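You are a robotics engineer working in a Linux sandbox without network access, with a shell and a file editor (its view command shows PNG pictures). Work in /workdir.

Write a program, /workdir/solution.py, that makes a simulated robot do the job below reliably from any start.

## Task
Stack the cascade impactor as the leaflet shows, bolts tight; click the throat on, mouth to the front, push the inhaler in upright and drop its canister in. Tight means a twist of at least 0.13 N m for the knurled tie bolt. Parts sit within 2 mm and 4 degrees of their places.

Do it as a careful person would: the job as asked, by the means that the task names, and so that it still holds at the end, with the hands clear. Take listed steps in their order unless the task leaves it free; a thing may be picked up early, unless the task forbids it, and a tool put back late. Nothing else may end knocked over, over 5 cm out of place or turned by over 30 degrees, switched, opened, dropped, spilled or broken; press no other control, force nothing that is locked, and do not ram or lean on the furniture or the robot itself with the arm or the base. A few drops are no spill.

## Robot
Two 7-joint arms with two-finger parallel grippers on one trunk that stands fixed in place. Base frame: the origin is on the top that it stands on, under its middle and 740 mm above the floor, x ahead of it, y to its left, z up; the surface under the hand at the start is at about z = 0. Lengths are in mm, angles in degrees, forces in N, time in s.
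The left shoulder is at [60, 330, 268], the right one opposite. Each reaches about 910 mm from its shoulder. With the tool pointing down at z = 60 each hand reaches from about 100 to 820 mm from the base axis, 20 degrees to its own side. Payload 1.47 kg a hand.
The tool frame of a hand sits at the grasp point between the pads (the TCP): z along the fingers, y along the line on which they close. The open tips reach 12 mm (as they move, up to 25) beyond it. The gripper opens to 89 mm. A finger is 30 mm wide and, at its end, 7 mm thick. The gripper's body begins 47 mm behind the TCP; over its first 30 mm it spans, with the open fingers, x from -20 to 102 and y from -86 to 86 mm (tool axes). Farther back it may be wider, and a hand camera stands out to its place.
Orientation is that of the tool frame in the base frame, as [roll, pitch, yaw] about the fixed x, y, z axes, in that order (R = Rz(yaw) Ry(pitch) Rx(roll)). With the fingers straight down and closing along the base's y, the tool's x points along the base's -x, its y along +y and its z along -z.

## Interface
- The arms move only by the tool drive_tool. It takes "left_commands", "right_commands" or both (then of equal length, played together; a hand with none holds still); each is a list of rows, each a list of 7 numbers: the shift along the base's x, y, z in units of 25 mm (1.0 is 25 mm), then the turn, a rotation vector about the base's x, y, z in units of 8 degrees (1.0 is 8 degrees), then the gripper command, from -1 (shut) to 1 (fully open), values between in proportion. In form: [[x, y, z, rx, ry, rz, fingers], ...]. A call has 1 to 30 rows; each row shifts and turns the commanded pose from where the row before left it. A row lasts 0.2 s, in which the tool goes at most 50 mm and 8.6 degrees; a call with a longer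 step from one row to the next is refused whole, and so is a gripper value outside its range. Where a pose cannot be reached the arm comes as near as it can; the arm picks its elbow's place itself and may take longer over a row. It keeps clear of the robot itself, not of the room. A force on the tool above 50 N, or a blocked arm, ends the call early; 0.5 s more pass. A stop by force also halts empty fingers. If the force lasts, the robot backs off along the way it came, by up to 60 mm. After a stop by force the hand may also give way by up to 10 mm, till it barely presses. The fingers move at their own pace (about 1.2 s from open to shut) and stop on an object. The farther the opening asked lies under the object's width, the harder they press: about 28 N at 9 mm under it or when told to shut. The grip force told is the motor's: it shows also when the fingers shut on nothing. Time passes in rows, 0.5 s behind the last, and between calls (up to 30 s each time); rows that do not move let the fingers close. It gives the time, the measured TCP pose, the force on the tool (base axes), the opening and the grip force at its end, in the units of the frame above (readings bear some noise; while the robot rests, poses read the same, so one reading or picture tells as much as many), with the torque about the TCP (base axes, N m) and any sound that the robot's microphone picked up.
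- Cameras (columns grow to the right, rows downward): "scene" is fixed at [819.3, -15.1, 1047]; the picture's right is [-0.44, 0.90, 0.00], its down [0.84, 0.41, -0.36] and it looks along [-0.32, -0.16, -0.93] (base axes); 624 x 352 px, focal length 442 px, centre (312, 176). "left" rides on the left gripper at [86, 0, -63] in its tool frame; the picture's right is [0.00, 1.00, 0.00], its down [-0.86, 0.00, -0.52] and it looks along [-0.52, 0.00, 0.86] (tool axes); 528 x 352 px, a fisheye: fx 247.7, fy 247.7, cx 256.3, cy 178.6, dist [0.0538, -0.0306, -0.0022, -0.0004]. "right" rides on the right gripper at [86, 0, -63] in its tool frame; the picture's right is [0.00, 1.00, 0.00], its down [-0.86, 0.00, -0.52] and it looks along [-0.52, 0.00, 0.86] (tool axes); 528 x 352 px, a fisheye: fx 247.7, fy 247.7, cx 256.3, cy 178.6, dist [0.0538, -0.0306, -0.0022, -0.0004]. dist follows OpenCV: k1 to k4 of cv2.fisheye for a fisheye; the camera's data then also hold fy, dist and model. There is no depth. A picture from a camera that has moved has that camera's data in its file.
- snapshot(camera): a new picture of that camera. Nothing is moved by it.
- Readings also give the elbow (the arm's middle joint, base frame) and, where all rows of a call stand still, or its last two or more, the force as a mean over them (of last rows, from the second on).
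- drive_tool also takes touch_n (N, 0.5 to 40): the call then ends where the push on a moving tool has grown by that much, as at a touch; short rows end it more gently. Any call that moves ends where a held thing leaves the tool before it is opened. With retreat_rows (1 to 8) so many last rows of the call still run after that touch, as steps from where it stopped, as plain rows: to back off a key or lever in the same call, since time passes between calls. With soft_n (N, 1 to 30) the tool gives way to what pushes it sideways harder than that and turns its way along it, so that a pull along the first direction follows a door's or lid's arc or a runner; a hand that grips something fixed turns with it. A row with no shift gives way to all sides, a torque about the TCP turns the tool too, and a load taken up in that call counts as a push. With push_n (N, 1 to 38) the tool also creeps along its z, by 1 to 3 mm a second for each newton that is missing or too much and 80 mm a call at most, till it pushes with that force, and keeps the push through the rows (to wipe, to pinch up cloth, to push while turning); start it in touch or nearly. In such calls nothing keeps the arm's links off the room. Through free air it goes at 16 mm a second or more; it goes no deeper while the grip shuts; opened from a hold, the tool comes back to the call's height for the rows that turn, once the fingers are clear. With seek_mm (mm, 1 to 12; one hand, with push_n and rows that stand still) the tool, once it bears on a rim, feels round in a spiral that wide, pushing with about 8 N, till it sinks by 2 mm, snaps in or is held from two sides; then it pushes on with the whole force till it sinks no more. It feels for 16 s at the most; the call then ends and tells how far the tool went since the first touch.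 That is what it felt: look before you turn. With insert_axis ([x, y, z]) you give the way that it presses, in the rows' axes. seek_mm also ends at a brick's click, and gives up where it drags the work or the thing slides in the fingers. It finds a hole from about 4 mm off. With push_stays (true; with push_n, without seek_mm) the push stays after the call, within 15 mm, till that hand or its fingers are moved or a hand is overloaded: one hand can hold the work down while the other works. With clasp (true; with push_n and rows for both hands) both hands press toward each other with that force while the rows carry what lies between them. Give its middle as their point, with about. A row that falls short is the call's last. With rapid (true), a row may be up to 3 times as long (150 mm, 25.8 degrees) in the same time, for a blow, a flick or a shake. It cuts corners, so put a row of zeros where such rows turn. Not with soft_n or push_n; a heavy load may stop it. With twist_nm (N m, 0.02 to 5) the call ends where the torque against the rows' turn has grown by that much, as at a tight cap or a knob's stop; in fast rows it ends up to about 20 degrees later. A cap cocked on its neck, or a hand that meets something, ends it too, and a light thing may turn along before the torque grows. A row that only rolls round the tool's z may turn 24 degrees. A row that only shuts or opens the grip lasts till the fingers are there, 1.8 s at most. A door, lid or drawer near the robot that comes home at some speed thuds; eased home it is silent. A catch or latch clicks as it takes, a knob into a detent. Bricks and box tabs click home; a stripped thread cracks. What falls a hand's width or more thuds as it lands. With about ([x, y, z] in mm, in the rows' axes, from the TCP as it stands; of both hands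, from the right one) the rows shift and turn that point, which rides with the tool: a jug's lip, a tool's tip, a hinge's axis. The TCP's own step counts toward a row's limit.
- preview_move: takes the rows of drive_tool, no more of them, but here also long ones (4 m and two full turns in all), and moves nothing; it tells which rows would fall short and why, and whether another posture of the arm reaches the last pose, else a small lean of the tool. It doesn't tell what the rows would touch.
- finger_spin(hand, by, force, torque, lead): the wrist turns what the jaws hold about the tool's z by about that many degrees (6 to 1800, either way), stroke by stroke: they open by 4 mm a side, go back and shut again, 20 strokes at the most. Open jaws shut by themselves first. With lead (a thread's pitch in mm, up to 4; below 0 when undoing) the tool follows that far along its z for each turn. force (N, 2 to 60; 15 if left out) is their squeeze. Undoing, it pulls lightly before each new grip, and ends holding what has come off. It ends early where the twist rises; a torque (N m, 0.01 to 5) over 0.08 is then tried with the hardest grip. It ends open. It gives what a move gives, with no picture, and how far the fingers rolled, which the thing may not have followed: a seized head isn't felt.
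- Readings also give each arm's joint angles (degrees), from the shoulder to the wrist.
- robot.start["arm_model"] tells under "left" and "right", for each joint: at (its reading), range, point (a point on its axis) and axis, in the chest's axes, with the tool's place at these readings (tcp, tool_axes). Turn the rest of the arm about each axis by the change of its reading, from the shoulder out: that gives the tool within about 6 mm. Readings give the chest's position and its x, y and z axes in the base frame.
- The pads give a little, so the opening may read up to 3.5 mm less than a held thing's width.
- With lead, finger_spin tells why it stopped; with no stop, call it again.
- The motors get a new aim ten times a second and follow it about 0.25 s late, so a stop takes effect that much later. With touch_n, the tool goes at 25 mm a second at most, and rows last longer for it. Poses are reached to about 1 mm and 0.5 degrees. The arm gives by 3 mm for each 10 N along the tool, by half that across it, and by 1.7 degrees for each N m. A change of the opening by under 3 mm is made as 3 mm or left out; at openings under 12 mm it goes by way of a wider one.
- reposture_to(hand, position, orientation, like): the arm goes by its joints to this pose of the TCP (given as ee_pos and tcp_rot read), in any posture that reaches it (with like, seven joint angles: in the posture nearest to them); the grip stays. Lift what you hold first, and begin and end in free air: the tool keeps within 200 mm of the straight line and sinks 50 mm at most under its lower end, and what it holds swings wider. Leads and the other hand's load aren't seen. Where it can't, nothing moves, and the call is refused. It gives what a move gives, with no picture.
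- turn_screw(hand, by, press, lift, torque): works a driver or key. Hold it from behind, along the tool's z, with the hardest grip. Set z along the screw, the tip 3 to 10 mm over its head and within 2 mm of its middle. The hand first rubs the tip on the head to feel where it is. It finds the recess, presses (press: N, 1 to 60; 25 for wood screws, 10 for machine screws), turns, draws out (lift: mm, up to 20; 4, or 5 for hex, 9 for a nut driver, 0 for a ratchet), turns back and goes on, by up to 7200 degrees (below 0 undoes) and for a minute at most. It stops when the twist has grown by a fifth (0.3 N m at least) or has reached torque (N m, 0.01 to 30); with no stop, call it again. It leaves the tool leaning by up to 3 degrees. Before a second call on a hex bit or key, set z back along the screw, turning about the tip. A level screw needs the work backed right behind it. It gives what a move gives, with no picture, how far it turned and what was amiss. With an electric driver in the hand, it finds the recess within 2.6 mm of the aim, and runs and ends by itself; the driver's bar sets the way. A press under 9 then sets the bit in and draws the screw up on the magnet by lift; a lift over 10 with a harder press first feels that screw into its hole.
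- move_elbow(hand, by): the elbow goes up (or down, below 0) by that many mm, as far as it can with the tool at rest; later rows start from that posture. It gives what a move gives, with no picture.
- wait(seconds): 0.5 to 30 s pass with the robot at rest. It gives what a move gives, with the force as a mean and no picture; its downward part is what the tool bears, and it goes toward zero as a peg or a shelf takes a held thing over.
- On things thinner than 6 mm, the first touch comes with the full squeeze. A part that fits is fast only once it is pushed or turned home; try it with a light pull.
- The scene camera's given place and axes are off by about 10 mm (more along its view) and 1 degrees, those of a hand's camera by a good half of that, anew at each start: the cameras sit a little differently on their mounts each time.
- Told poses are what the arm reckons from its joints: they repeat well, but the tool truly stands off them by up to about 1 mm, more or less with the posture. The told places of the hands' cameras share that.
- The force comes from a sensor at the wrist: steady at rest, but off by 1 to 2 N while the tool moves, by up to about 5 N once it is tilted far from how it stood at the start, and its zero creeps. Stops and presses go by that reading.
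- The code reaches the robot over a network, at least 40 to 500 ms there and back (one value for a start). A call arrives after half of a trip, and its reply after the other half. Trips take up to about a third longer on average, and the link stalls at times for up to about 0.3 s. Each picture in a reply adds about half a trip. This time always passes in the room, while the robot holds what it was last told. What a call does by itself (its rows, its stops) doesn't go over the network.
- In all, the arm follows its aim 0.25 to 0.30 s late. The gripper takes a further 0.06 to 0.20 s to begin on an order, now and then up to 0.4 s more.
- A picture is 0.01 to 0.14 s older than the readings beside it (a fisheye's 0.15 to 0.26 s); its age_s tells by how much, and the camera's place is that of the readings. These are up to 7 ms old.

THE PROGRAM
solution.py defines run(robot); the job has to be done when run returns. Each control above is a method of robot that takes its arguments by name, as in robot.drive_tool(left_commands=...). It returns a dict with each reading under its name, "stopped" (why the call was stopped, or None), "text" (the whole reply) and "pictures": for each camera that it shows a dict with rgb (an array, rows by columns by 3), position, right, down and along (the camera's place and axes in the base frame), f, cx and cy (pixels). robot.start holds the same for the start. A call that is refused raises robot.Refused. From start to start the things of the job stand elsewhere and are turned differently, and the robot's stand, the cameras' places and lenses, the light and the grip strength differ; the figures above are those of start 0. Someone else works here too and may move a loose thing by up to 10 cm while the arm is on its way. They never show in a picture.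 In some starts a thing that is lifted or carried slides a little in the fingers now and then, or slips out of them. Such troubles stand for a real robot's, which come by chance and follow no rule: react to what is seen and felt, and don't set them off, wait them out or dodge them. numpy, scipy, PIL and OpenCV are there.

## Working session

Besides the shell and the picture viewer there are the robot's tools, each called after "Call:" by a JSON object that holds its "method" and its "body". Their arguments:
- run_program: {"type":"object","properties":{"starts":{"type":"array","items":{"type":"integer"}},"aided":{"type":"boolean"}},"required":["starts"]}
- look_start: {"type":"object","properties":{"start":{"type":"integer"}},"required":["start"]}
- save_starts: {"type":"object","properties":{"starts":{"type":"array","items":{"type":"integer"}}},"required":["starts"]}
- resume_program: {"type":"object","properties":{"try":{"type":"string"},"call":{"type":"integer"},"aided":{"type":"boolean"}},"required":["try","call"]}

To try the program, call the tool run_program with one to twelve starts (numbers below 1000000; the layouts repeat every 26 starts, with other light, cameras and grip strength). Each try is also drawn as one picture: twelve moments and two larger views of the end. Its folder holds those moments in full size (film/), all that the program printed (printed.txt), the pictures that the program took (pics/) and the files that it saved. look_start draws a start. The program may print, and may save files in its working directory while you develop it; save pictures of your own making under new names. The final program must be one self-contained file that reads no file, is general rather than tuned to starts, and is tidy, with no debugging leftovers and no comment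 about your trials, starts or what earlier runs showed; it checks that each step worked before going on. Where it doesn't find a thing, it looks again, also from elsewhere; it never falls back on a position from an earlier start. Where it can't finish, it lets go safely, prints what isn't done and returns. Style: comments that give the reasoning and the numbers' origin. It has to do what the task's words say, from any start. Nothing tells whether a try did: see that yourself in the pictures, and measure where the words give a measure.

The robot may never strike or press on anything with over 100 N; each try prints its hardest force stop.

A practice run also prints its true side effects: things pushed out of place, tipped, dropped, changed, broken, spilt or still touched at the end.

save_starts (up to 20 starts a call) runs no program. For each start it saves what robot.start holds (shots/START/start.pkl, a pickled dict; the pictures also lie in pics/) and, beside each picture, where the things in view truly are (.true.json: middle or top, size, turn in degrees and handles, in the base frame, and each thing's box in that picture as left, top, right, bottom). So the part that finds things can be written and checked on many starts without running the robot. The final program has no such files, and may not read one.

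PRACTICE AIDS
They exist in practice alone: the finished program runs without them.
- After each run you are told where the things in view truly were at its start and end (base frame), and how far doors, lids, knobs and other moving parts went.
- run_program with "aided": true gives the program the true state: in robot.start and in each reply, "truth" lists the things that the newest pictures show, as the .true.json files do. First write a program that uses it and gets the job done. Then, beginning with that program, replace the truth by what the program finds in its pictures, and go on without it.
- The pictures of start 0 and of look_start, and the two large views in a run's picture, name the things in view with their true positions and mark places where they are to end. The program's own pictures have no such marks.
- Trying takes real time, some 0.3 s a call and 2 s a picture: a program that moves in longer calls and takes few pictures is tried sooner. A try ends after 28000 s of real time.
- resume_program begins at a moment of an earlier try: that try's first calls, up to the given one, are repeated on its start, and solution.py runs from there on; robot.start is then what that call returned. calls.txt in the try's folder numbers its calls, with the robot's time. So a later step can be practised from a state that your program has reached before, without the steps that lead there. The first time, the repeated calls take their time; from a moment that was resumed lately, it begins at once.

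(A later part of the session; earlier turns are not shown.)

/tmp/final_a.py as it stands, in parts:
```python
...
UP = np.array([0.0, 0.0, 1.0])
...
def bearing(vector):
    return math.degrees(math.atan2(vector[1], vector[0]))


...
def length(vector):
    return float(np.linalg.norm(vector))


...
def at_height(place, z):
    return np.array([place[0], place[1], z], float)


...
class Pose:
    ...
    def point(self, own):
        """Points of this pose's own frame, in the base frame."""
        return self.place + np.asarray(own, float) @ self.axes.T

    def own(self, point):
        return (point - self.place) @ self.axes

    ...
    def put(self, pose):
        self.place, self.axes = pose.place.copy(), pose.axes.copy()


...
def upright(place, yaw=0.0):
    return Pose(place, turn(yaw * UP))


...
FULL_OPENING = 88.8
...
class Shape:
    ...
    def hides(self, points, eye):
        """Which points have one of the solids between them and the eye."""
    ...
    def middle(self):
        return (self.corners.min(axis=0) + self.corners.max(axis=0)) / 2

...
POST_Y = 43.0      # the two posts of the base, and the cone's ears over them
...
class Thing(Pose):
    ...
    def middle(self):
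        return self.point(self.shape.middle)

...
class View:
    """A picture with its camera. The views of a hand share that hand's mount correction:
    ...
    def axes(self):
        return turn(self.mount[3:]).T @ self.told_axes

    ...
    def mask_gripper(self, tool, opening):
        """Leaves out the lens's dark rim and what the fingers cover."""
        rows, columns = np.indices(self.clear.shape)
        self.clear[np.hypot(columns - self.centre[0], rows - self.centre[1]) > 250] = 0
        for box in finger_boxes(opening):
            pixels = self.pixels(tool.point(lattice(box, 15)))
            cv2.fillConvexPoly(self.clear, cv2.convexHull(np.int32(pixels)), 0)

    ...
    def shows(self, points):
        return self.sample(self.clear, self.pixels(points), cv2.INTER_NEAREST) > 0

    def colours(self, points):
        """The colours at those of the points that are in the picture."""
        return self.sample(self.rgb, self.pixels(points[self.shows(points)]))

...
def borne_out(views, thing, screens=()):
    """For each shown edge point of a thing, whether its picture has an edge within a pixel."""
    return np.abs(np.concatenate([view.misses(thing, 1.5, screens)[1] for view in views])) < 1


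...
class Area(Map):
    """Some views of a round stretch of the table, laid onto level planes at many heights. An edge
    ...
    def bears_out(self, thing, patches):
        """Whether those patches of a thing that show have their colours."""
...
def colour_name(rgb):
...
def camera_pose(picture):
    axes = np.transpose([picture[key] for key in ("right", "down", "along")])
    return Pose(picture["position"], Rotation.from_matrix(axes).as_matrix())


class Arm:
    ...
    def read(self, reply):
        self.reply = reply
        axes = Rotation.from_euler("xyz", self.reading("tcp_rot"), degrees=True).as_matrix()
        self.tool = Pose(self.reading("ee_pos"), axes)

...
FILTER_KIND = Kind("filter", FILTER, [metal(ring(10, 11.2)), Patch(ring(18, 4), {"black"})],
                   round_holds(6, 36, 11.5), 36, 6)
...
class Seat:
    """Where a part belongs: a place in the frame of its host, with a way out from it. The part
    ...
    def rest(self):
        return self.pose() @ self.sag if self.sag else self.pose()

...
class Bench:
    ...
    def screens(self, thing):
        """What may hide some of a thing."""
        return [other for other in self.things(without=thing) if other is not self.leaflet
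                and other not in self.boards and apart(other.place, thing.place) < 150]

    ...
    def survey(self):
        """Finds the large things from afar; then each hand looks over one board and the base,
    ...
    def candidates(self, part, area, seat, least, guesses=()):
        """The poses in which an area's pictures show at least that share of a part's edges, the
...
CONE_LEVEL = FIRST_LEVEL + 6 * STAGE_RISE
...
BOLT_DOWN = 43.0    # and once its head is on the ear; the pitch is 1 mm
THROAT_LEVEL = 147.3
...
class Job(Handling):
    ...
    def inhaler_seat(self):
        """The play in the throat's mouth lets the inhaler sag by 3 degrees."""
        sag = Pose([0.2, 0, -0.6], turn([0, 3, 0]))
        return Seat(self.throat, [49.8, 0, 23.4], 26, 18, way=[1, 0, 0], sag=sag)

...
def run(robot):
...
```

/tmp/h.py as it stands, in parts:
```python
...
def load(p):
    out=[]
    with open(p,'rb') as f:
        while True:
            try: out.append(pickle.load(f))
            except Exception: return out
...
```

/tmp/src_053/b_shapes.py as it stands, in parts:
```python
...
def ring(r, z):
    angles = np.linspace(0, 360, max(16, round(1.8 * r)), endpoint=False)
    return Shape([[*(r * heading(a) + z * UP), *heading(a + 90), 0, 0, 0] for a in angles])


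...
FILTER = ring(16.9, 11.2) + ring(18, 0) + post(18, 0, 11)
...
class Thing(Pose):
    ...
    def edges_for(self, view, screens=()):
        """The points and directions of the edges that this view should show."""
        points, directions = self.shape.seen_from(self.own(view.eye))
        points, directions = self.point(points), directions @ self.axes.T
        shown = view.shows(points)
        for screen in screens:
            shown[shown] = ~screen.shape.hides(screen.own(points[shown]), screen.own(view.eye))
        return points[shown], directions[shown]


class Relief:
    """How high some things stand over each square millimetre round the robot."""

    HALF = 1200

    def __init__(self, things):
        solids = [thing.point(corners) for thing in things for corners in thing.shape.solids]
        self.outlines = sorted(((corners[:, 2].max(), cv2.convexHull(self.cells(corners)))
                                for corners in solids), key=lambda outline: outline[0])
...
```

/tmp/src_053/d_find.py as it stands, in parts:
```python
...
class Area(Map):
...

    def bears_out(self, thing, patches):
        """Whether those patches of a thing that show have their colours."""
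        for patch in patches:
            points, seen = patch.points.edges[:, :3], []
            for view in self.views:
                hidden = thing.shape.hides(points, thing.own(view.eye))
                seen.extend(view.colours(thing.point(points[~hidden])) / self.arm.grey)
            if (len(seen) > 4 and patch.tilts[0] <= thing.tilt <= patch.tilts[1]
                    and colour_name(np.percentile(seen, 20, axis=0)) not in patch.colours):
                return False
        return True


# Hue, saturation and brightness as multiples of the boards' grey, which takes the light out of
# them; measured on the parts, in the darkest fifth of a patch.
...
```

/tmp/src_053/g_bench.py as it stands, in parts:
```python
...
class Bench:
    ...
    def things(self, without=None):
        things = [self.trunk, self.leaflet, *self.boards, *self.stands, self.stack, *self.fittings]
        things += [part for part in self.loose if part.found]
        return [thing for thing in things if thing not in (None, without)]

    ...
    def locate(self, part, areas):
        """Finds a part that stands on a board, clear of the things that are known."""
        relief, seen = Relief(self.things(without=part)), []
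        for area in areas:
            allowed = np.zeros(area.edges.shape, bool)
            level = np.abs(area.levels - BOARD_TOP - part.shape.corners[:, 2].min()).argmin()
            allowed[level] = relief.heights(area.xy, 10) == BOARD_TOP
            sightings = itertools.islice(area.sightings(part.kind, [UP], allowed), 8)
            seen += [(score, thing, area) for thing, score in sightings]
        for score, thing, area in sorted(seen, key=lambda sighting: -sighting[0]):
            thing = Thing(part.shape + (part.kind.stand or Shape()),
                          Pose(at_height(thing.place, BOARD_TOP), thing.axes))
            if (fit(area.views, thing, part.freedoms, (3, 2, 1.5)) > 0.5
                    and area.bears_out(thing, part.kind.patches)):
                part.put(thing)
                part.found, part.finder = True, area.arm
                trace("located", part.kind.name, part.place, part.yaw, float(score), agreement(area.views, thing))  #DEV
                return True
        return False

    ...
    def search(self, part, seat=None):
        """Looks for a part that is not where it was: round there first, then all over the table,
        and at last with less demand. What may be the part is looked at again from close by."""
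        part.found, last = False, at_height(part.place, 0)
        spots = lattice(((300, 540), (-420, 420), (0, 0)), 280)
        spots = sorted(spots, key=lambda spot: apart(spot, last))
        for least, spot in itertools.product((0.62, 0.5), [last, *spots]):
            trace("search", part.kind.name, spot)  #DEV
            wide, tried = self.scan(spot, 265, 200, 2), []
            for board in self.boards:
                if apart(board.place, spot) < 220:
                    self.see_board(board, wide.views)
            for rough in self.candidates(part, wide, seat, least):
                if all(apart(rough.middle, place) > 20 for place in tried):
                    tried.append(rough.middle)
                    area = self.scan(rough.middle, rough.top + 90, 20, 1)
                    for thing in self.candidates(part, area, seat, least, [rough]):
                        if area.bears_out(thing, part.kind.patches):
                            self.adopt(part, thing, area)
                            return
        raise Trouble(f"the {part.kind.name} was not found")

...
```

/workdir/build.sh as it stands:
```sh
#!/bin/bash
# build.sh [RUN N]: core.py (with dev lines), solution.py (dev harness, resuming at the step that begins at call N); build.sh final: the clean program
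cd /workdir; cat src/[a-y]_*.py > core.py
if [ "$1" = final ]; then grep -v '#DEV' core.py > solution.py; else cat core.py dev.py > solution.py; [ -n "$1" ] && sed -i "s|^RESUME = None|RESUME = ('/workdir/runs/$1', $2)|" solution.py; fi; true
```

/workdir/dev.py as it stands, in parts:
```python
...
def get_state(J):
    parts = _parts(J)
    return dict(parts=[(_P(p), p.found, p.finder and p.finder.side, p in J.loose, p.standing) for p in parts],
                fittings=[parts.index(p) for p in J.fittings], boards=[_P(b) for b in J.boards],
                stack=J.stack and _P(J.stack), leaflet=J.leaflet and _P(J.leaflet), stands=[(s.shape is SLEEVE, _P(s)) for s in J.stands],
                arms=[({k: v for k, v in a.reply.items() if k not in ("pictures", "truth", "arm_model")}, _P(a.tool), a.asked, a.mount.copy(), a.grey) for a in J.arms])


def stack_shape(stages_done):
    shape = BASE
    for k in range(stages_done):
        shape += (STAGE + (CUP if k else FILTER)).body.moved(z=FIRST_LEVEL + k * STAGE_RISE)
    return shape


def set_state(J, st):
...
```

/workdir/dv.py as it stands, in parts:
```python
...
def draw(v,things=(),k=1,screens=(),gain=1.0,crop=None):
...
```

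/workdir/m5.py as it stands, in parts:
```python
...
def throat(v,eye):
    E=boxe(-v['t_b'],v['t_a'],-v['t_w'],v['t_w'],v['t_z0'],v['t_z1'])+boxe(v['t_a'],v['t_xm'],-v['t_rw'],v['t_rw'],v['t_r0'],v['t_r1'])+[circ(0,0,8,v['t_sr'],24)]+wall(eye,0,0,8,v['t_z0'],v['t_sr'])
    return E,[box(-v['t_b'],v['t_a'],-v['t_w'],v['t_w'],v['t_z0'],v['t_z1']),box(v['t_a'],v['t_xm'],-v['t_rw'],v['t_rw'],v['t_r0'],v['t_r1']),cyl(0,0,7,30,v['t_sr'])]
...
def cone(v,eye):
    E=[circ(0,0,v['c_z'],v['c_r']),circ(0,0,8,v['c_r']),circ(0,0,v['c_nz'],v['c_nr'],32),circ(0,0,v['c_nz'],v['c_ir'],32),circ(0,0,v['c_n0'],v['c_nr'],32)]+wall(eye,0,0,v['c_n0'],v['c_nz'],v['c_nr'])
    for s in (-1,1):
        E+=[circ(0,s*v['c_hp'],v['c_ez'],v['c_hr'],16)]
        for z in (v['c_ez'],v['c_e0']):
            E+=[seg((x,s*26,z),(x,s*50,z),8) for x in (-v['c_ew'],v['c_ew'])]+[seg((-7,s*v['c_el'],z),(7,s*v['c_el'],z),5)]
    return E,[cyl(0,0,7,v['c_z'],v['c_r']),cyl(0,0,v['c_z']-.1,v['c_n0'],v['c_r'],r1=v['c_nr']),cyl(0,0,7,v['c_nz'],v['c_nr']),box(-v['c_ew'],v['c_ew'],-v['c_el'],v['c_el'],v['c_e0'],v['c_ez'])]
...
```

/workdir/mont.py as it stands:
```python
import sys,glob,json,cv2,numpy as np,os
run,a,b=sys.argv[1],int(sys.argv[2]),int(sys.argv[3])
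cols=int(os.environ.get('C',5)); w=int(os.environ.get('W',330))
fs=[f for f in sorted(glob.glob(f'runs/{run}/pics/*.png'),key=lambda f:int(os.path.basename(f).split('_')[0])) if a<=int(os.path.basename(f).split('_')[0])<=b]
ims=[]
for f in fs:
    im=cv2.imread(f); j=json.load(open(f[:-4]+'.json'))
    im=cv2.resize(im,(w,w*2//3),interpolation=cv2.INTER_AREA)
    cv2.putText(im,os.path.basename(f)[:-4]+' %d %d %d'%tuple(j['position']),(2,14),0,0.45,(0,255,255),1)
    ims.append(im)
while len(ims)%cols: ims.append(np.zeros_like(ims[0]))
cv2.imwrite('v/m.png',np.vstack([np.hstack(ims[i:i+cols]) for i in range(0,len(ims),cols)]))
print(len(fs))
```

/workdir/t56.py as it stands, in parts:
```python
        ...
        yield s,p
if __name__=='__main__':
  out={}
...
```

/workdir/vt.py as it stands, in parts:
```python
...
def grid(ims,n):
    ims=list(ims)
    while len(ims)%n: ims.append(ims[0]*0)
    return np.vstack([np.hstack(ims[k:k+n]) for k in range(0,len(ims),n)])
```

```bash
cd /workdir && ls runs/053_start1051/pics/*.png | xargs -n1 basename | sed 's/.png//' | sort -n | tail -110 | tr '\n' ' '; cat dv.py; cat t47.py; nproc
```

```text
879_left 885_left 892_right 894_right 896_right 898_right 900_right 902_right 904_right 906_right 909_right 913_right 915_right 917_right 919_right 921_right 923_right 926_left 928_left 931_left 935_right 938_right 940_right 942_right 944_right 946_right 950_left 952_left 954_left 957_right 961_right 964_right 969_left 972_left 975_left 978_right 980_right 982_right 985_left 987_left 989_left 993_right 995_right 997_right 1000_right 1002_right 1004_right 1006_right 1008_right 1010_right 1012_right 1014_right 1017_right 1020_right 1022_right 1024_right 1027_right 1029_right 1031_right 1035_left 1037_left 1040_left 1044_right 1046_right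 1048_right 1052_left 1054_left 1057_left 1059_left 1061_left 1063_left 1067_right 1070_right 1072_right 1075_left 1077_left 1079_left 1082_left 1085_left 1087_left 1091_right 1094_right 1097_right 1099_right 1101_right 1103_right 1105_right 1107_right 1110_right 1112_right 1114_right 1116_right 1121_left 1123_left 1127_left 1130_left 1132_left 1134_left 1137_right 1139_right 1141_right 1144_left 1146_left 1148_left 1151_left 1153_left 1155_left 1158_left 1160_left 1162_left # offline helpers
exec(open('/workdir/core.py').read())

exec(open('/workdir/dev.py').read())
import vt, json, sys, time
time.sleep=lambda s:None
def views_of(path):
    """[(side, view, tool, opening, n)]"""
    L=load_log(path); last=_unpack(L[0][2]); M={'left':np.zeros(6),'right':np.zeros(6)}; out=[]
    for n,(name,args,r) in enumerate(L):
        r=_unpack(r); last={**last,**r}
        if name=='snapshot' and args['camera']!='scene':
            s=args['camera']; v=View(r['pictures'][s],M[s])
            v.tool=Pose(last[s+'_ee_pos'],Rotation.from_euler('xyz',last[s+'_tcp_rot'],degrees=True).as_matrix()); v.opening=last[s+'_opening']
            v.mask_gripper(v.tool,v.opening); v.side=s; v.n=n; out.append(v)
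    return _unpack(L[0][2]),out
def draw(v,things=(),k=1,screens=(),gain=1.0,crop=None):
    im=cv2.resize(np.clip(v.rgb[:,:,::-1]*gain,0,255).astype('u1'),None,fx=k,fy=k,interpolation=cv2.INTER_CUBIC)
    for t in things:
        P,_=t.edges_for(v,screens)
        for q in v.pixels(P): cv2.circle(im,(int((q[0]+.5)*k),int((q[1]+.5)*k)),0 if k<3 else 1,(255,0,255),-1)
    if crop is not None:
        c=v.pixels(np.array(crop[0],float))*k; w,h=crop[1:]
        im=cv2.getRectSubPix(im,(w,h),(float(c[0]),float(c[1])))
    return im
def truth_of(s):
    T={}
    for c in ('scene','left','right'):
        for t in json.load(open(f'/workdir/shots/{s%26}/pics/000_{c}.true.json'))['things']: T[(t['name'],tuple(t['centre']))]=t
    return list(T.values())
def true_base(s):
    b=[t for t in truth_of(s) if 'base' in t['name']][0]
    return Thing(BASE,upright(at_height(np.array(b['centre'])+11*heading(b['yaw']-90),0),b['yaw']-90))
SURV=(0,6,11,17,28,39,50,77)
import pickle
def looks(run,only=None):
    out={}; L=load_log(f'/workdir/runs/{run}/log.pkl'); D=load_log(f'/workdir/runs/{run}/looks.pkl')
    for d in D:
        if only and d['n'] not in only: continue
        pic=_unpack(L[d['n']][2])['pictures'][d['side']]
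        mount=[e for e in D if e['side']==d['side']][-1]['mount']
        v=View(pic,mount); v.tool=Pose(*d['tool']); v.opening=d['opening']; v.mask_gripper(v.tool,v.opening)
        v.state=d.get('state'); v.n=d['n']; v.side=d['side']; v.step=d['step']; v.held=d['held']; v.stack=Pose(*d['stack']) if d['stack'] else None
        v.parts=[(n,Pose(*p),l) for n,p,l in d['parts']]; v.pose={n:p for n,p,l in v.parts}
        out[v.n]=v
    return out
KINDS={k.name:k for k in STAGE_KINDS+[FILTER_KIND,CUP_KIND,CONE_KIND,BOLT_KIND,THROAT_KIND,INHALER_KIND,CANISTER_KIND]}
def things_of(v):
    T=[thing_at(BOLT if n=='bolt' else KINDS[n].shape,p) for n,p,l in v.parts if p.place.any() and (l or not n.endswith(('stage','cup','filter')))]
    return T+([thing_at(stack_shape(sum(not l for n,p,l in v.parts[:6])),v.stack)] if v.stack else [])
def thing_at(shape,pose):
    return Thing(shape,pose)
def fit_sizes(make,q,groups,fixed=(),reaches=(4,3,3,2,2,1.5,1.5,1.5),screens=lambda v:()):
    q=np.array(q,float); T=[thing_at(make(q),p) for _,p,_ in groups]
    for it,reach in enumerate(reaches):
        sh=make(q); rows=[]; want=[]; nq=len(q); N=nq+6*len(T); alt=[make(q+0.02*e) for e in np.eye(nq)]
        for k,((views,_,fr),t) in enumerate(zip(groups,T)):
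            t.shape=sh
            for v in views:
                P,off,pull=v.misses(t,reach,screens(v)); ok=np.isfinite(off); P,off,pull=P[ok],off[ok],pull[ok]
                if not len(P): continue
                R=np.zeros((len(P),N))
                R[:,nq+6*k:nq+6*k+len(fr)]=np.hstack([pull,np.radians(np.cross(P-t.place,pull))])@fr.T
                for j in range(nq):
                    Q=t.point(alt[j].seen_from(t.own(v.eye))[0])
                    i=np.linalg.norm(P[:,None]-Q[None],axis=2).argmin(1); D=(Q[i]-P); D[np.linalg.norm(D,axis=1)>0.1]=0
                    R[:,j]=np.sum(D*pull,1)/0.02
                rows.append(R); want.append(off)
        R=np.vstack(rows); w=np.concatenate(want); x=np.zeros(N); reg=0.1*np.eye(N)
        for j in fixed: reg[j,j]=1e5
        for _ in range(10):
            W=R.T/(1+((w-R@x)/(0.25*reach))**2); x=np.linalg.solve(W@R+reg,W@w)
        q+=x[:nq]
        for k,((views,_,fr),t) in enumerate(zip(groups,T)):
            m=x[nq+6*k:nq+6*k+len(fr)]@fr; t.place=t.place+m[:3]; t.axes=turn(m[3:])@t.axes
    print(q, np.median(abs(w)).round(2))
    for (views,p,_),t in zip(groups,T):
        t.shape=make(q); print([v.n for v in views],p.own(t.place),round(t.yaw-p.yaw,1),np.array([agreement([v],t,screens(v)) for v in views]))
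    return q,T
def survey_group(r,name,fr):
    L=looks(r); v=[v for v in L.values() if v.step!='find the parts'][0]; p=v.pose[name]
    return ([w for w in L.values() if w.step=='find the parts' and apart(w.tool.place,p.place)<160 and w.tool.place[2]>200],p,fr)
def job_of(run):
    global REC
    REC=Recorder(None,load_log(f'runs/{run}/log.pkl'),None,0); DEV['out']=None
    J=Job(REC); DEV['job']=J; return J
def fingers(q):
    x0,x1,y0,y1,z=q
    return sum((line((x1-1,s*y0,z),(x0+1,s*y0,z),2)+line((x1,s*(y0+.5),z),(x1,s*(y1-.5),z),1)+line((x0,s*y0,z-2),(x0,s*y0,z-30),2)+line((x1,s*y1,z-2),(x1,s*y1,z-10),2) for s in (-1,1)),rod(0.1,0,0.1))
# regression of the search on recorded wide scans: t47.py [indices]
exec(open('dv.py').read())
CASES=[('036_start107','cone',(55,57,59),(508,-5,22)),('036_start107','cone',(68,70,72),(508,-5,22)),('036_start107','cone',(83,85,87),(508,-5,22)),
('036_start107','canister',(219,221,224),(597,31,19)),('036_start109','inhaler',(233,235,237),(621,7,23)),('036_start109','inhaler',(246,248,251),(621,7,23)),
('036_start109','bolt',(49,51,53),(444,33,26)),('036_start109','bolt',(78,80,82),(444,33,26)),('036_start108','throat',(50,52,55),(421,-47,25)),('036_start111','throat',(133,135,138),(513,21,30)),
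('036_start107','cone',(61,63,66),(508,-5,22)),('036_start107','canister',(227,229,231),(597,31,19)),('036_start109','bolt',(84,86,88),(444,33,26)),
('035_start107','blue stage',(51,53,55),(420,-80,27)),('035_start107','blue stage',(81,83,85),(420,-50,10)),('035_start107','blue stage',(87,89,91),(420,-50,10)),
('035_start107','cup',(158,160,162),(360,70,18)),('035_start107','cup',(186,188,190),(360,70,6)),('035_start107','cup',(192,195,197),(360,70,6)),('031_start102','orange stage',(271,273,275),(504,-114,125))]
import os
if not os.environ.get('V'): trace=lambda *a:None
ims=[]
for i in [int(x) for x in sys.argv[1].split(',')] if len(sys.argv)>1 else range(len(CASES)):
    run,name,ns,true=CASES[i]; true=np.array(true,float)
    L=looks(run,ns); vs=[L[n] for n in ns]; J=job_of(run); set_state(J,vs[0].state)
    arm=J.arms[vs[0].side=='right']; mid=np.mean([v.tool.place for v in vs],0)
    P=[p for p in _parts(J) if p.kind.name==name and p in J.loose]; lost=[p for p in P if not p.found]
    part=min(lost or P,key=lambda p:apart(p.middle,mid)); part.found=False
    wide=mid[2]>220
    t=time.time(); area=Area(arm,vs,at_height(mid if wide else true,0),200 if wide else 20,2 if wide else 1)
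    C=J.candidates(part,area,None,0.5)
    print(i,run,name,ns,'off %.0f z %.0f'%(apart(mid,true),mid[2]),'time %.0f'%(time.time()-t))
    for c in C[:4]:
        b=borne_out(vs,c,J.screens(c)); print('    ','OK ' if apart(c.middle,true)<15 else 'bad',c.middle,round(c.tilt),round(bearing(c.axes[:,2])),round(c.yaw),b.sum(),len(b),area.bears_out(c,part.kind.patches))
    sys.stdout.flush()
    for v in vs:
        c=C[0].middle if C else true
        ims.append(draw(v,C[:1],260/(2.6*part.shape.radius*v.focal[0]/length(c-v.eye)),crop=(c,260,260)))
cv2.imwrite(os.environ.get('O','v/a.png'),vt.grid(ims,6))
2
```

```bash
cd /workdir && ls runs/053_start1051/pics/*.png | xargs -n1 basename | sed 's/.png//' | sort -n | awk -F_ '$1>760 && $1<900' | tr '\n' ' '; C=6 W=290 python3 mont.py 053_start1051 800 910
```

```text
770_right 773_right 788_right 790_right 805_right 807_right 812_right 816_right 827_right 830_left 832_left 837_left 841_left 850_left 853_left 855_left 859_left 863_left 865_left 867_left 870_left 872_left 875_left 877_left 879_left 885_left 892_right 894_right 896_right 898_right 31
```

View /workdir/v/m.png

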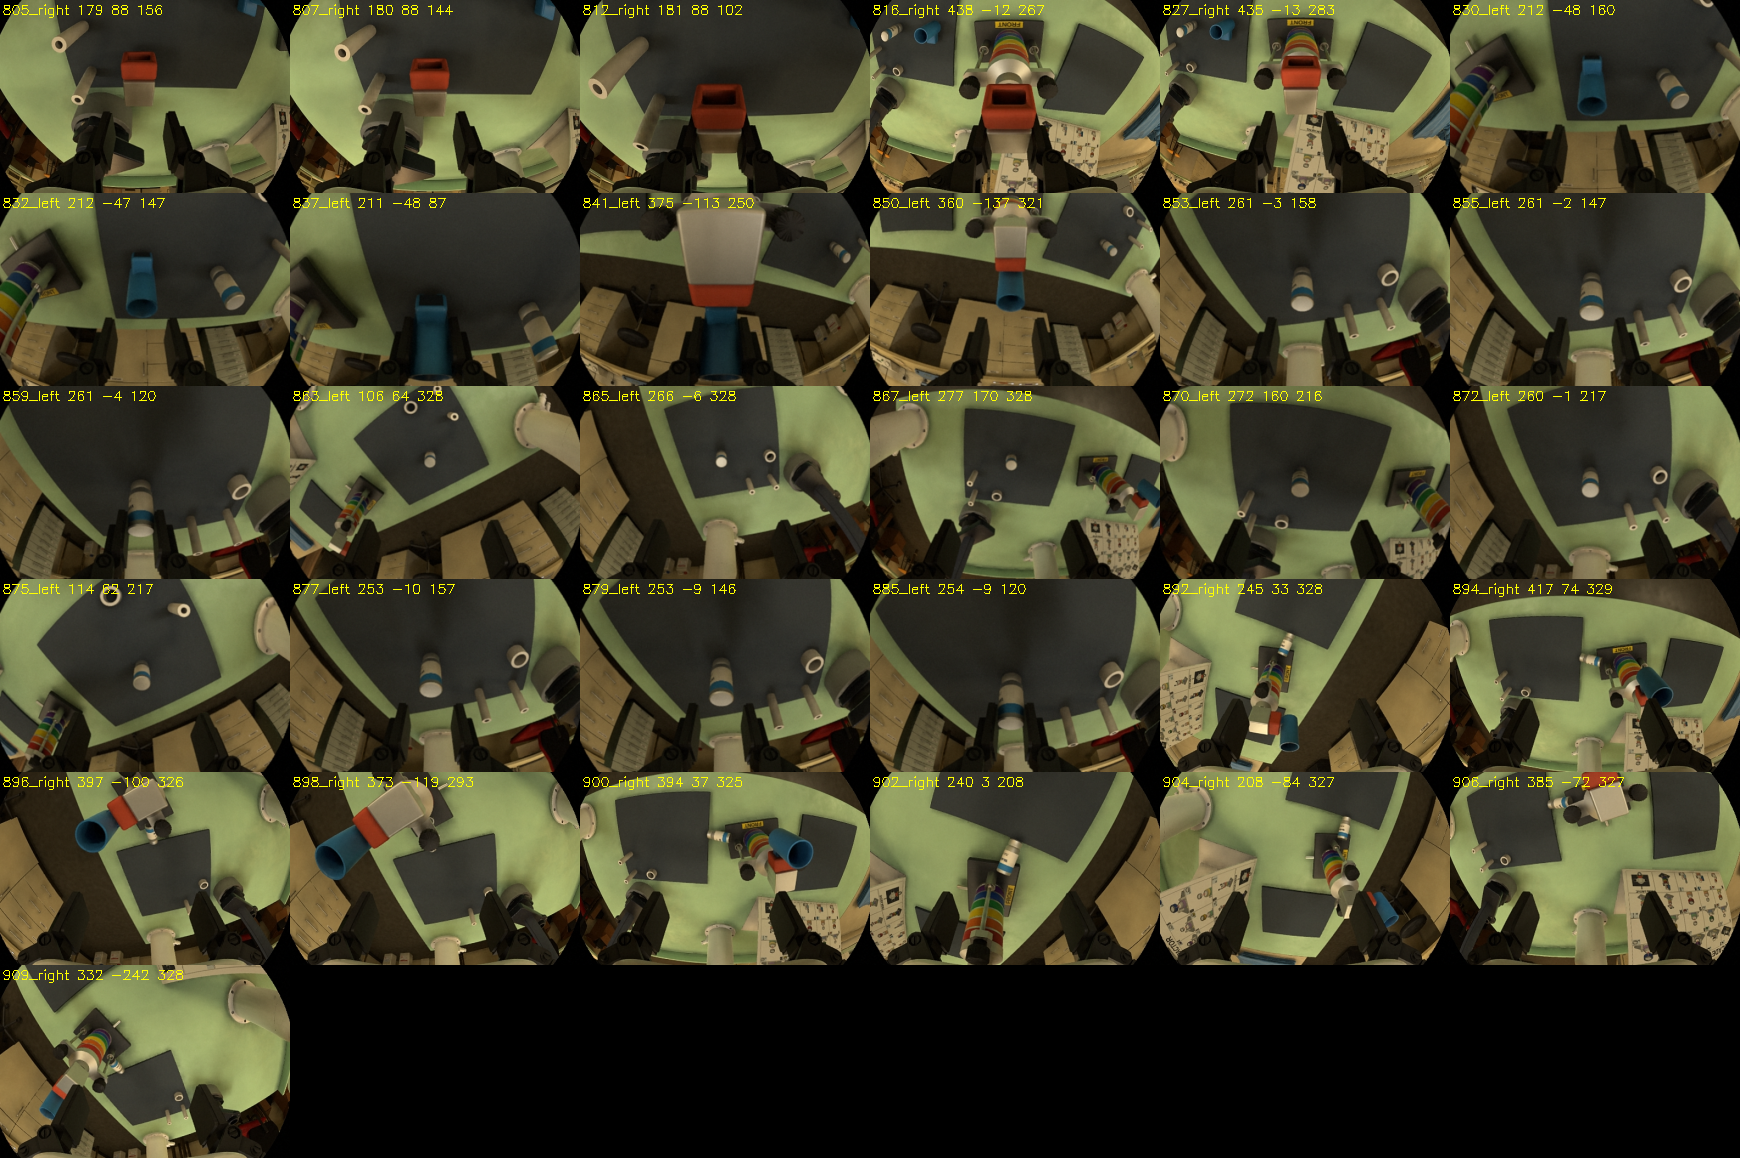

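```bash
cd /workdir && cat > fk.py <<'E'
# offline replay of surveys and searches from the pictures of a final run
exec(open('/workdir/dv.py').read())
import os,glob,pickle,copy
class FR:
    Refused=ValueError
def trace(*a):
    if os.environ.get('V'): print(*[("%.2f"%x if isinstance(x,float) else x) for x in a])
def pic(run,n):
    f=[f for f in glob.glob(f'/workdir/runs/{run}/pics/{n:03d}_*.png')][0]
    j=json.load(open(f[:-4]+'.json')); j['rgb']=cv2.imread(f)[:,:,::-1].copy(); j['side']=f[:-4].split('_')[-1]; return j
def numbers(run): return sorted({int(os.path.basename(f).split('_')[0]) for f in glob.glob(f'/workdir/runs/{run}/pics/*.png')}-{0})
def view_of(J,run,n,opening=FULL_OPENING):
    p=pic(run,n); arm=J.arms[p['side']=='right']
    v=View(p,arm.mount); v.tool=camera_pose(p)@arm.camera.inverse; v.mask_gripper(v.tool,opening); v.n=n; v.side=p['side']; v.arm=arm
    return v
def job(run):
    r=FR(); r.start=pickle.load(open(f'/workdir/shots/{run.split("start")[1]}/start.pkl','rb'))
    J=Job(r); J.queue=numbers(run)
    def look_around(arm,middle,z,rolls):
        vs=[view_of(J,run,J.queue.pop(0)) for _ in rolls]
        trace('  look',[v.n for v in vs],arm.side,np.round(middle),z,'was',vs[0].side,np.mean([v.tool.place for v in vs],0).round())
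        return vs
    J.look_around=look_around; J.park=lambda arm:None
    f=f'/tmp/surv_{run}.pkl'
    if os.path.exists(f): set_state(J,pickle.load(open(f,'rb')))
    else:
        J.survey(); pickle.dump(get_state(J),open(f,'wb'))
    return J
def report(J,part,area,C,k=5):
    for c in C[:k]:
        b=borne_out(area.views,c,J.screens(c)); cols=[]
        for patch in part.kind.patches:
            points,seen=patch.points.edges[:,:3],[]
            for view in area.views:
                hidden=c.shape.hides(points,c.own(view.eye)); seen.extend(view.colours(c.point(points[~hidden]))/area.arm.grey)
            if len(seen)>4:
                q=np.percentile(seen,20,axis=0); h=colorsys.rgb_to_hsv(*q); cols.append('%s(%d %.2f %.2f)'%(colour_name(q),h[0]*360,h[1],h[2]))
            else: cols.append('-')
        print('    ',c.middle.round(1),'tilt',round(c.tilt),'dir',round(bearing(c.axes[:,2])),b.sum(),len(b),area.bears_out(c,part.kind.patches),*cols)
E
cat > t70.py <<'E'
exec(open('fk.py').read())
J=job(sys.argv[1]); print(J.stack.place,J.stack.yaw,[a.mount for a in J.arms],[a.grey for a in J.arms])
E
./build.sh; (V=1 python3 t70.py 053_start1044 > /tmp/a1.txt 2>&1 &  V=1 python3 t70.py 053_start1051 > /tmp/a2.txt 2>&1; wait); tail -5 /tmp/a1.txt /tmp/a2.txt
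```

```text
tail: option used in invalid context -- 5
```

```bash
cd /workdir && tail -n 4 /tmp/a1.txt; tail -n 4 /tmp/a2.txt
cat > t71.py <<'E'
exec(open('fk.py').read())
run='053_start1044'; J=job(run); part=J.filter; part.found=False
ims=[]
for ns,mid in [((80,82,86),(596,201)),((113,115,117),(360,8)),((157,159,162),(570,190)),((190,192,194),(360,8))]:
    vs=[view_of(J,run,n) for n in ns]; mid=np.mean([v.tool.place for v in vs],0)
    area=Area(vs[0].arm,vs,at_height(mid,0),30,1)
    C=J.candidates(part,area,None,0.5); print(ns,mid.round()); report(J,part,area,C,6)
    for v in vs:
        if C: ims.append(draw(v,C[:1],260/(2.6*part.shape.radius*v.focal[0]/length(C[0].middle-v.eye)),crop=(C[0].middle,260,260)))
cv2.imwrite('v/a.png',vt.grid(ims,6))
E
python3 t71.py
```

```text
located cup [608.48 135.08   8.  ] 0.00 0.84 0.63
located cup [ 621.94 -337.08    8.  ] 0.00 0.83 0.83
located cup [ 616.7  -252.15    8.  ] 0.00 0.82 0.80
[527.5  -94.54   0.  ] 0.9470408134367432 [array([ 1.  , -1.59, -7.44, -0.1 ,  0.55, -0.16]), array([ 1.07, -2.36, -5.14, -0.69, -0.06,  0.33])] [array([57.38, 59.56, 53.39], dtype=float32), array([53.85, 54.5 , 45.8 ], dtype=float32)]
located cup [ 601.89 -237.91    8.  ] 0.00 0.83 0.83
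located cup [338.6   56.49   8.  ] 0.00 0.82 0.79
located cup [291.16 105.5    8.  ] 0.00 0.80 0.73
[386.42 -96.21   0.  ] 59.087860661224 [array([-0.4 , -5.37,  2.83, -0.56,  0.18, -0.33]), array([0.57, 6.66, 0.36, 0.3 , 0.5 , 0.27])] [array([44.6 , 43.94, 37.62], dtype=float32), array([54.89, 53.41, 45.28], dtype=float32)]
(80, 82, 86) [605. 194. 111.]
     [604.5 194.4  12.7] tilt 176 dir 0 101 120 True - black(46 0.48 0.28)
     [604.5 194.4  12.7] tilt 176 dir 5 100 120 True - black(45 0.46 0.29)
     [604.6 194.5  12.6] tilt 175 dir -22 99 120 True - black(50 0.43 0.29)
     [604.9 194.1  14.3] tilt 3 dir -63 118 162 True pale(30 0.25 3.64) black(41 0.30 0.32)
     [605.  194.1  14.4] tilt 3 dir -56 117 161 True pale(31 0.25 3.64) black(44 0.28 0.30)
     [605.2 194.   12.7] tilt 175 dir 135 96 120 True - black(39 0.45 0.32)
(113, 115, 117) [361.  10. 128.]
     [359.8   9.5  18.5] tilt 90 dir -180 129 155 True black(65 0.41 0.48) black(40 0.34 0.64)
     [359.8   9.4  18.7] tilt 90 dir -180 129 155 True black(65 0.41 0.48) black(41 0.33 0.64)
     [360.    9.3  18.9] tilt 89 dir 0 117 150 True grey(54 0.28 1.43) black(42 0.33 0.61)
     [360.    9.3  19. ] tilt 89 dir 0 117 150 True grey(53 0.28 1.43) black(42 0.32 0.61)
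     [360.    9.3  19. ] tilt 89 dir 0 115 150 True grey(53 0.28 1.43) black(43 0.33 0.61)
     [358.6   9.6  19.6] tilt 52 dir -164 93 163 False black(48 0.38 0.55) grey(62 0.30 1.30)
(157, 159, 162) [571. 189. 112.]
     [569.7 189.3  15.8] tilt 3 dir 165 119 160 False grey(31 0.26 0.73) black(37 0.49 0.22)
     [569.8 189.3  14.5] tilt 178 dir -94 97 120 True - black(42 0.51 0.23)
     [569.7 189.4  15.8] tilt 2 dir 151 115 159 False grey(31 0.28 0.72) black(40 0.50 0.22)
     [569.7 189.1  15.9] tilt 5 dir -124 116 161 False grey(31 0.28 0.73) black(41 0.43 0.21)
     [569.9 189.2  14.5] tilt 178 dir -116 94 120 True - black(42 0.53 0.22)
     [569.7 189.3  15.6] tilt 5 dir 130 113 159 False grey(31 0.27 0.72) black(38 0.49 0.22)
(190, 192, 194) [360.   3. 126.]
     [359.5   4.2  17.6] tilt 90 dir 1 123 150 True black(69 0.33 0.61) black(51 0.31 0.61)
     [359.5   4.2  17.6] tilt 90 dir 1 123 150 True black(70 0.33 0.61) black(52 0.31 0.61)
     [359.3   4.   17.7] tilt 89 dir -179 122 156 True table(48 0.35 2.05) black(44 0.35 0.63)
     [354.7   4.2  16.9] tilt 110 dir 179 85 135 False grey(60 0.41 1.20) table(68 0.35 1.47)
     [357.8   4.   17.2] tilt 91 dir -9 79 151 False black(62 0.33 0.57) grey(45 0.34 0.78)
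```

View /workdir/v/a.png

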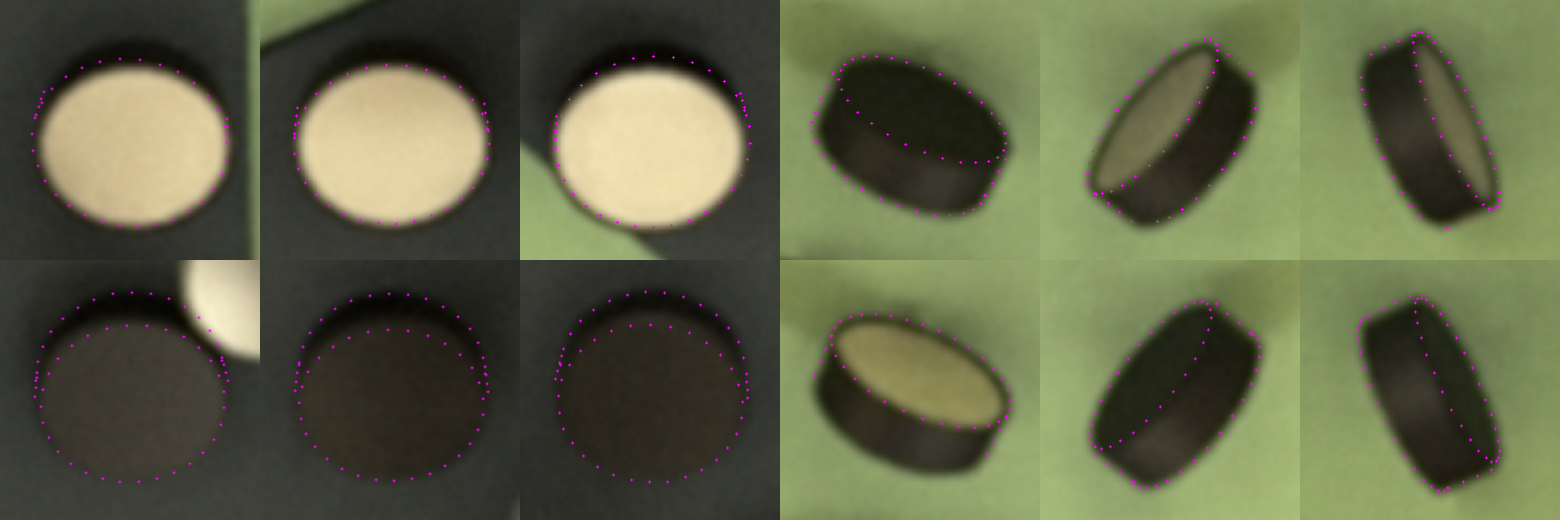

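```bash
cd /workdir && cat > t72.py <<'E'
exec(open('fk.py').read())
run='053_start1051'; J=job(run)
def finish(J):
    J.stack.shape=stack_shape(6)
    J.cone.put(J.stack@upright(CONE_LEVEL*UP)); J.throat.put(J.stack@upright(THROAT_LEVEL*UP))
    for b,s in zip(J.bolts,(-1,1)): b.put(J.stack@upright([0,s*POST_Y,BOLT_DOWN]))
    J.inhaler.put(J.inhaler_seat().rest())
    J.fittings=[J.cone,*J.bolts,J.throat,J.inhaler]; J.loose=[J.canister]
finish(J)
part=J.canister; part.found=False; seat=Seat(J.inhaler, 15 * UP, 51, 46)
if __name__=='__main__':
  ims=[]
  for ns,mid,r,cell in [((892,894,896),None,200,2),((898,900,902),(328,-33,20),20,1)]:
    vs=[view_of(J,run,n) for n in ns]; mid=np.mean([v.tool.place for v in vs],0) if mid is None else np.array(mid,float)
    area=Area(vs[0].arm,vs,at_height(mid,0),r,cell)
    C=J.candidates(part,area,seat,0.3); print(ns,mid.round()); report(J,part,area,C,6)
    for v in vs:
        if C: ims.append(draw(v,C[:1],400/(3.6*part.shape.radius*v.focal[0]/length(C[0].middle-v.eye)),J.screens(C[0]),crop=(C[0].middle,400,400)))
  cv2.imwrite('v/a.png',vt.grid(ims,3))
E
V=1 python3 t72.py | cut -c1-150 | tail -n 60
```

```text
   candidate [328.36 -33.3   21.28] tilt 64 yaw -47 0.85 21.28 -140.38
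   candidate [328.63 -33.7   20.55] tilt 67 yaw -48 0.91 20.55 -143.00
   candidate [328.92 -33.97  19.85] tilt 115 yaw 133 0.85 19.85 -141.08
   candidate [323.13 -26.42  26.07] tilt 98 yaw -50 0.55 26.07 -3.27
   candidate [340.33 -45.64  14.79] tilt 58 yaw 134 0.76 14.79 -171.54
   candidate [329.99 -34.7   15.23] tilt 78 yaw 134 0.64 15.23 -162.30
   candidate [326.78 -39.19  33.8 ] tilt 150 yaw 85 0.55 33.80 4.50
   candidate [325.03 -30.55  31.54] tilt 167 yaw -42 0.61 31.54 -8.01
   candidate [329.09 -33.76  15.31] tilt 79 yaw -47 0.77 15.31 -153.97
   candidate [330.22 -34.85  15.  ] tilt 82 yaw 133 0.71 15.00 -160.65
   candidate [322.6  -27.36  15.43] tilt 131 yaw 135 0.65 15.43 -19.08
   candidate [335.06 -33.2   35.54] tilt 150 yaw 174 0.70 35.54 6.27
   candidate [328.7  -33.54  20.87] tilt 105 yaw -47 0.71 20.87 -154.57
   candidate [320.57 -25.35  26.38] tilt 153 yaw 132 0.59 26.38 -9.10
   candidate [332.26 -32.42  21.41] tilt 20 yaw 164 0.58 21.41 -20.37
   candidate [332.39 -33.18  16.01] tilt 23 yaw 169 0.60 16.01 -25.95
   candidate [321.78 -26.32  11.  ] tilt 108 yaw 134 0.57 11.00 -16.64
(892, 894, 896) [348.  -5. 265.]
     [328.6 -33.7  20.6] tilt 67 dir -48 175 193 True grey(36 0.31 0.76) teal(197 0.43 1.24)
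     [328.4 -33.3  21.3] tilt 64 dir -47 164 193 True grey(37 0.29 0.78) teal(195 0.52 1.32)
     [328.9 -34.   19.8] tilt 115 dir 133 164 194 False - grey(67 0.20 1.57)
     [329.1 -33.8  15.3] tilt 79 dir -47 138 179 True grey(38 0.29 0.77) teal(172 0.38 1.14)
     [335.1 -33.2  35.5] tilt 150 dir 174 143 203 False - grey(49 0.21 1.74)
     [330.2 -34.9  15. ] tilt 82 dir 133 130 183 False pale(42 0.19 2.37) grey(58 0.20 1.55)
   candidate [328.39 -32.86  20.91] tilt 63 yaw -47 0.78 20.91 -140.21
   candidate [329.37 -33.7   20.92] tilt 117 yaw 132 0.79 20.92 -139.23
   candidate [329.35 -33.68  20.78] tilt 116 yaw 132 0.79 20.78 -139.50
   candidate [328.69 -33.14  20.55] tilt 66 yaw -47 0.81 20.55 -142.43
   candidate [329.7  -32.15  12.31] tilt 103 yaw 132 0.64 12.31 -154.28
   candidate [329.47 -31.74  12.37] tilt 83 yaw -43 0.71 12.37 -155.88
   candidate [330.36 -33.07  12.16] tilt 75 yaw 139 0.60 12.16 -164.92
   candidate [329.11 -29.15  33.74] tilt 141 yaw 146 0.56 33.74 2.82
(898, 900, 902) [328. -33.  20.]
     [328.7 -33.1  20.6] tilt 66 dir -47 118 146 False black(39 0.38 0.53) black(40 0.26 0.59)
     [329.4 -33.7  20.9] tilt 117 dir 132 120 151 False - grey(24 0.12 0.94)
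     [329.3 -33.7  20.8] tilt 116 dir 132 120 151 False - grey(24 0.12 0.94)
     [328.4 -32.9  20.9] tilt 63 dir -47 114 146 False black(38 0.38 0.53) black(39 0.20 0.58)
     [329.5 -31.7  12.4] tilt 83 dir -43 100 140 False black(38 0.34 0.68) black(43 0.33 0.54)
     [329.7 -32.1  12.3] tilt 103 dir 132 103 160 False black(39 0.10 0.55) grey(8 0.10 0.96)
```

View /workdir/v/a.png

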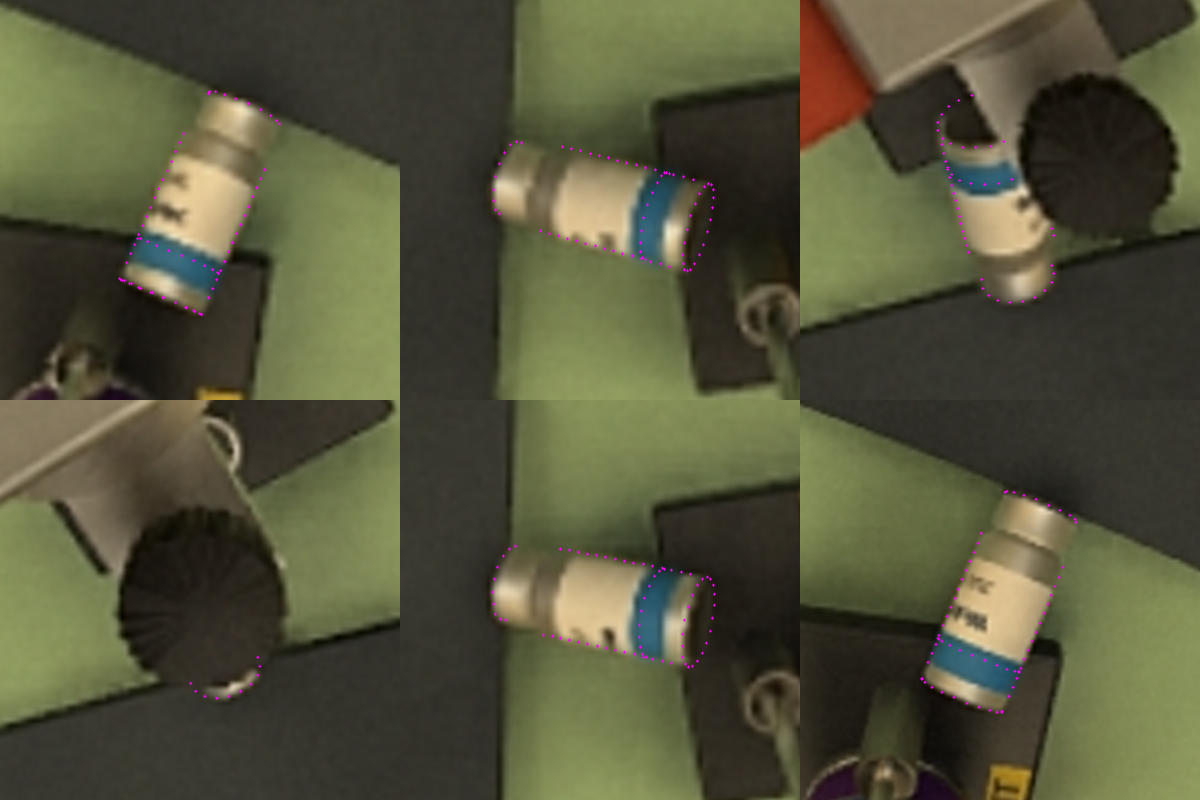

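```bash
cd /workdir && python3 - <<'E'
import re
p='src/d_find.py'; s=open(p).read()
old=s[s.index("    def bears_out(self, thing, patches):"):s.index("# Hue, saturation and brightness")]
new='''    def colours(self, view, thing, patch, screens):
        """The colours of those points of a patch that show, as multiples of the boards' grey."""
        points = thing.point(patch.edges[:, :3])
        return view.colours(points[in_sight(points, view, [thing, *screens])]) / self.arm.grey

    def brightness(self, thing, z, screens):
        """How bright a disc's top is, or at z 0 its underside, in the view that faces it best.
        One that no view shows counts as a little brighter than the boards."""
        def facing(view):
            return thing.own(view.eye)[2] / length(view.eye - thing.place) * (1 if z else -1)

        for view in sorted(self.views, key=facing, reverse=True):
            colours = self.colours(view, thing, ring(8, z), screens)
            if facing(view) > 0.2 and len(colours) > 4:
                return np.median(colours)
        return 1.1

    def bears_out(self, thing, kind, screens):
        """Whether those patches of a part that show have their colours."""
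        for patch in kind.patches:
            seen = np.vstack([self.colours(v, thing, patch.points, screens) for v in self.views])
            if (len(seen) > 4 and patch.tilts[0] <= thing.tilt <= patch.tilts[1]
                    and colour_name(np.percentile(seen, 20, axis=0)) not in patch.colours):
                return False
        # The filter's edges are the same either way up; but only its underside is black.
        return kind is not FILTER_KIND or (self.brightness(thing, FILTER.top, screens)
                                           > self.brightness(thing, 0, screens))


'''
s=s.replace(old,new); open(p,'w').write(s)

p='src/b_shapes.py'; s=open(p).read()
old=s[s.index("        shown = view.shows(points)\n        for screen in screens:"):s.index("class Relief:")]
new='''        shown = in_sight(points, view, screens)
        return points[shown], directions[shown]


def in_sight(points, view, screens):
    """Which points are in a view's picture, and behind none of some things."""
    shown = view.shows(points)
    for screen in screens:
        shown[shown] = ~screen.shape.hides(screen.own(points[shown]), screen.own(view.eye))
    return shown


'''
s=s.replace(old,new); open(p,'w').write(s)

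p='src/g_bench.py'; s=open(p).read()
s=s.replace("and area.bears_out(thing, part.kind.patches)):","and area.bears_out(thing, part.kind, self.screens(part))):")
s=s.replace("if area.bears_out(thing, part.kind.patches):","if area.bears_out(thing, part.kind, self.screens(thing)):")
open(p,'w').write(s)
E
grep -n "bears_out" src/*.py; sed -i 's/area.bears_out(c,part.kind.patches)/area.bears_out(c,part.kind,J.screens(c))/' fk.py t47.py
```

```text
src/d_find.py:201:    def bears_out(self, thing, kind, screens):
src/g_bench.py:190:                    and area.bears_out(thing, part.kind, self.screens(part))):
src/g_bench.py:257:                        if area.bears_out(thing, part.kind, self.screens(thing)):
```

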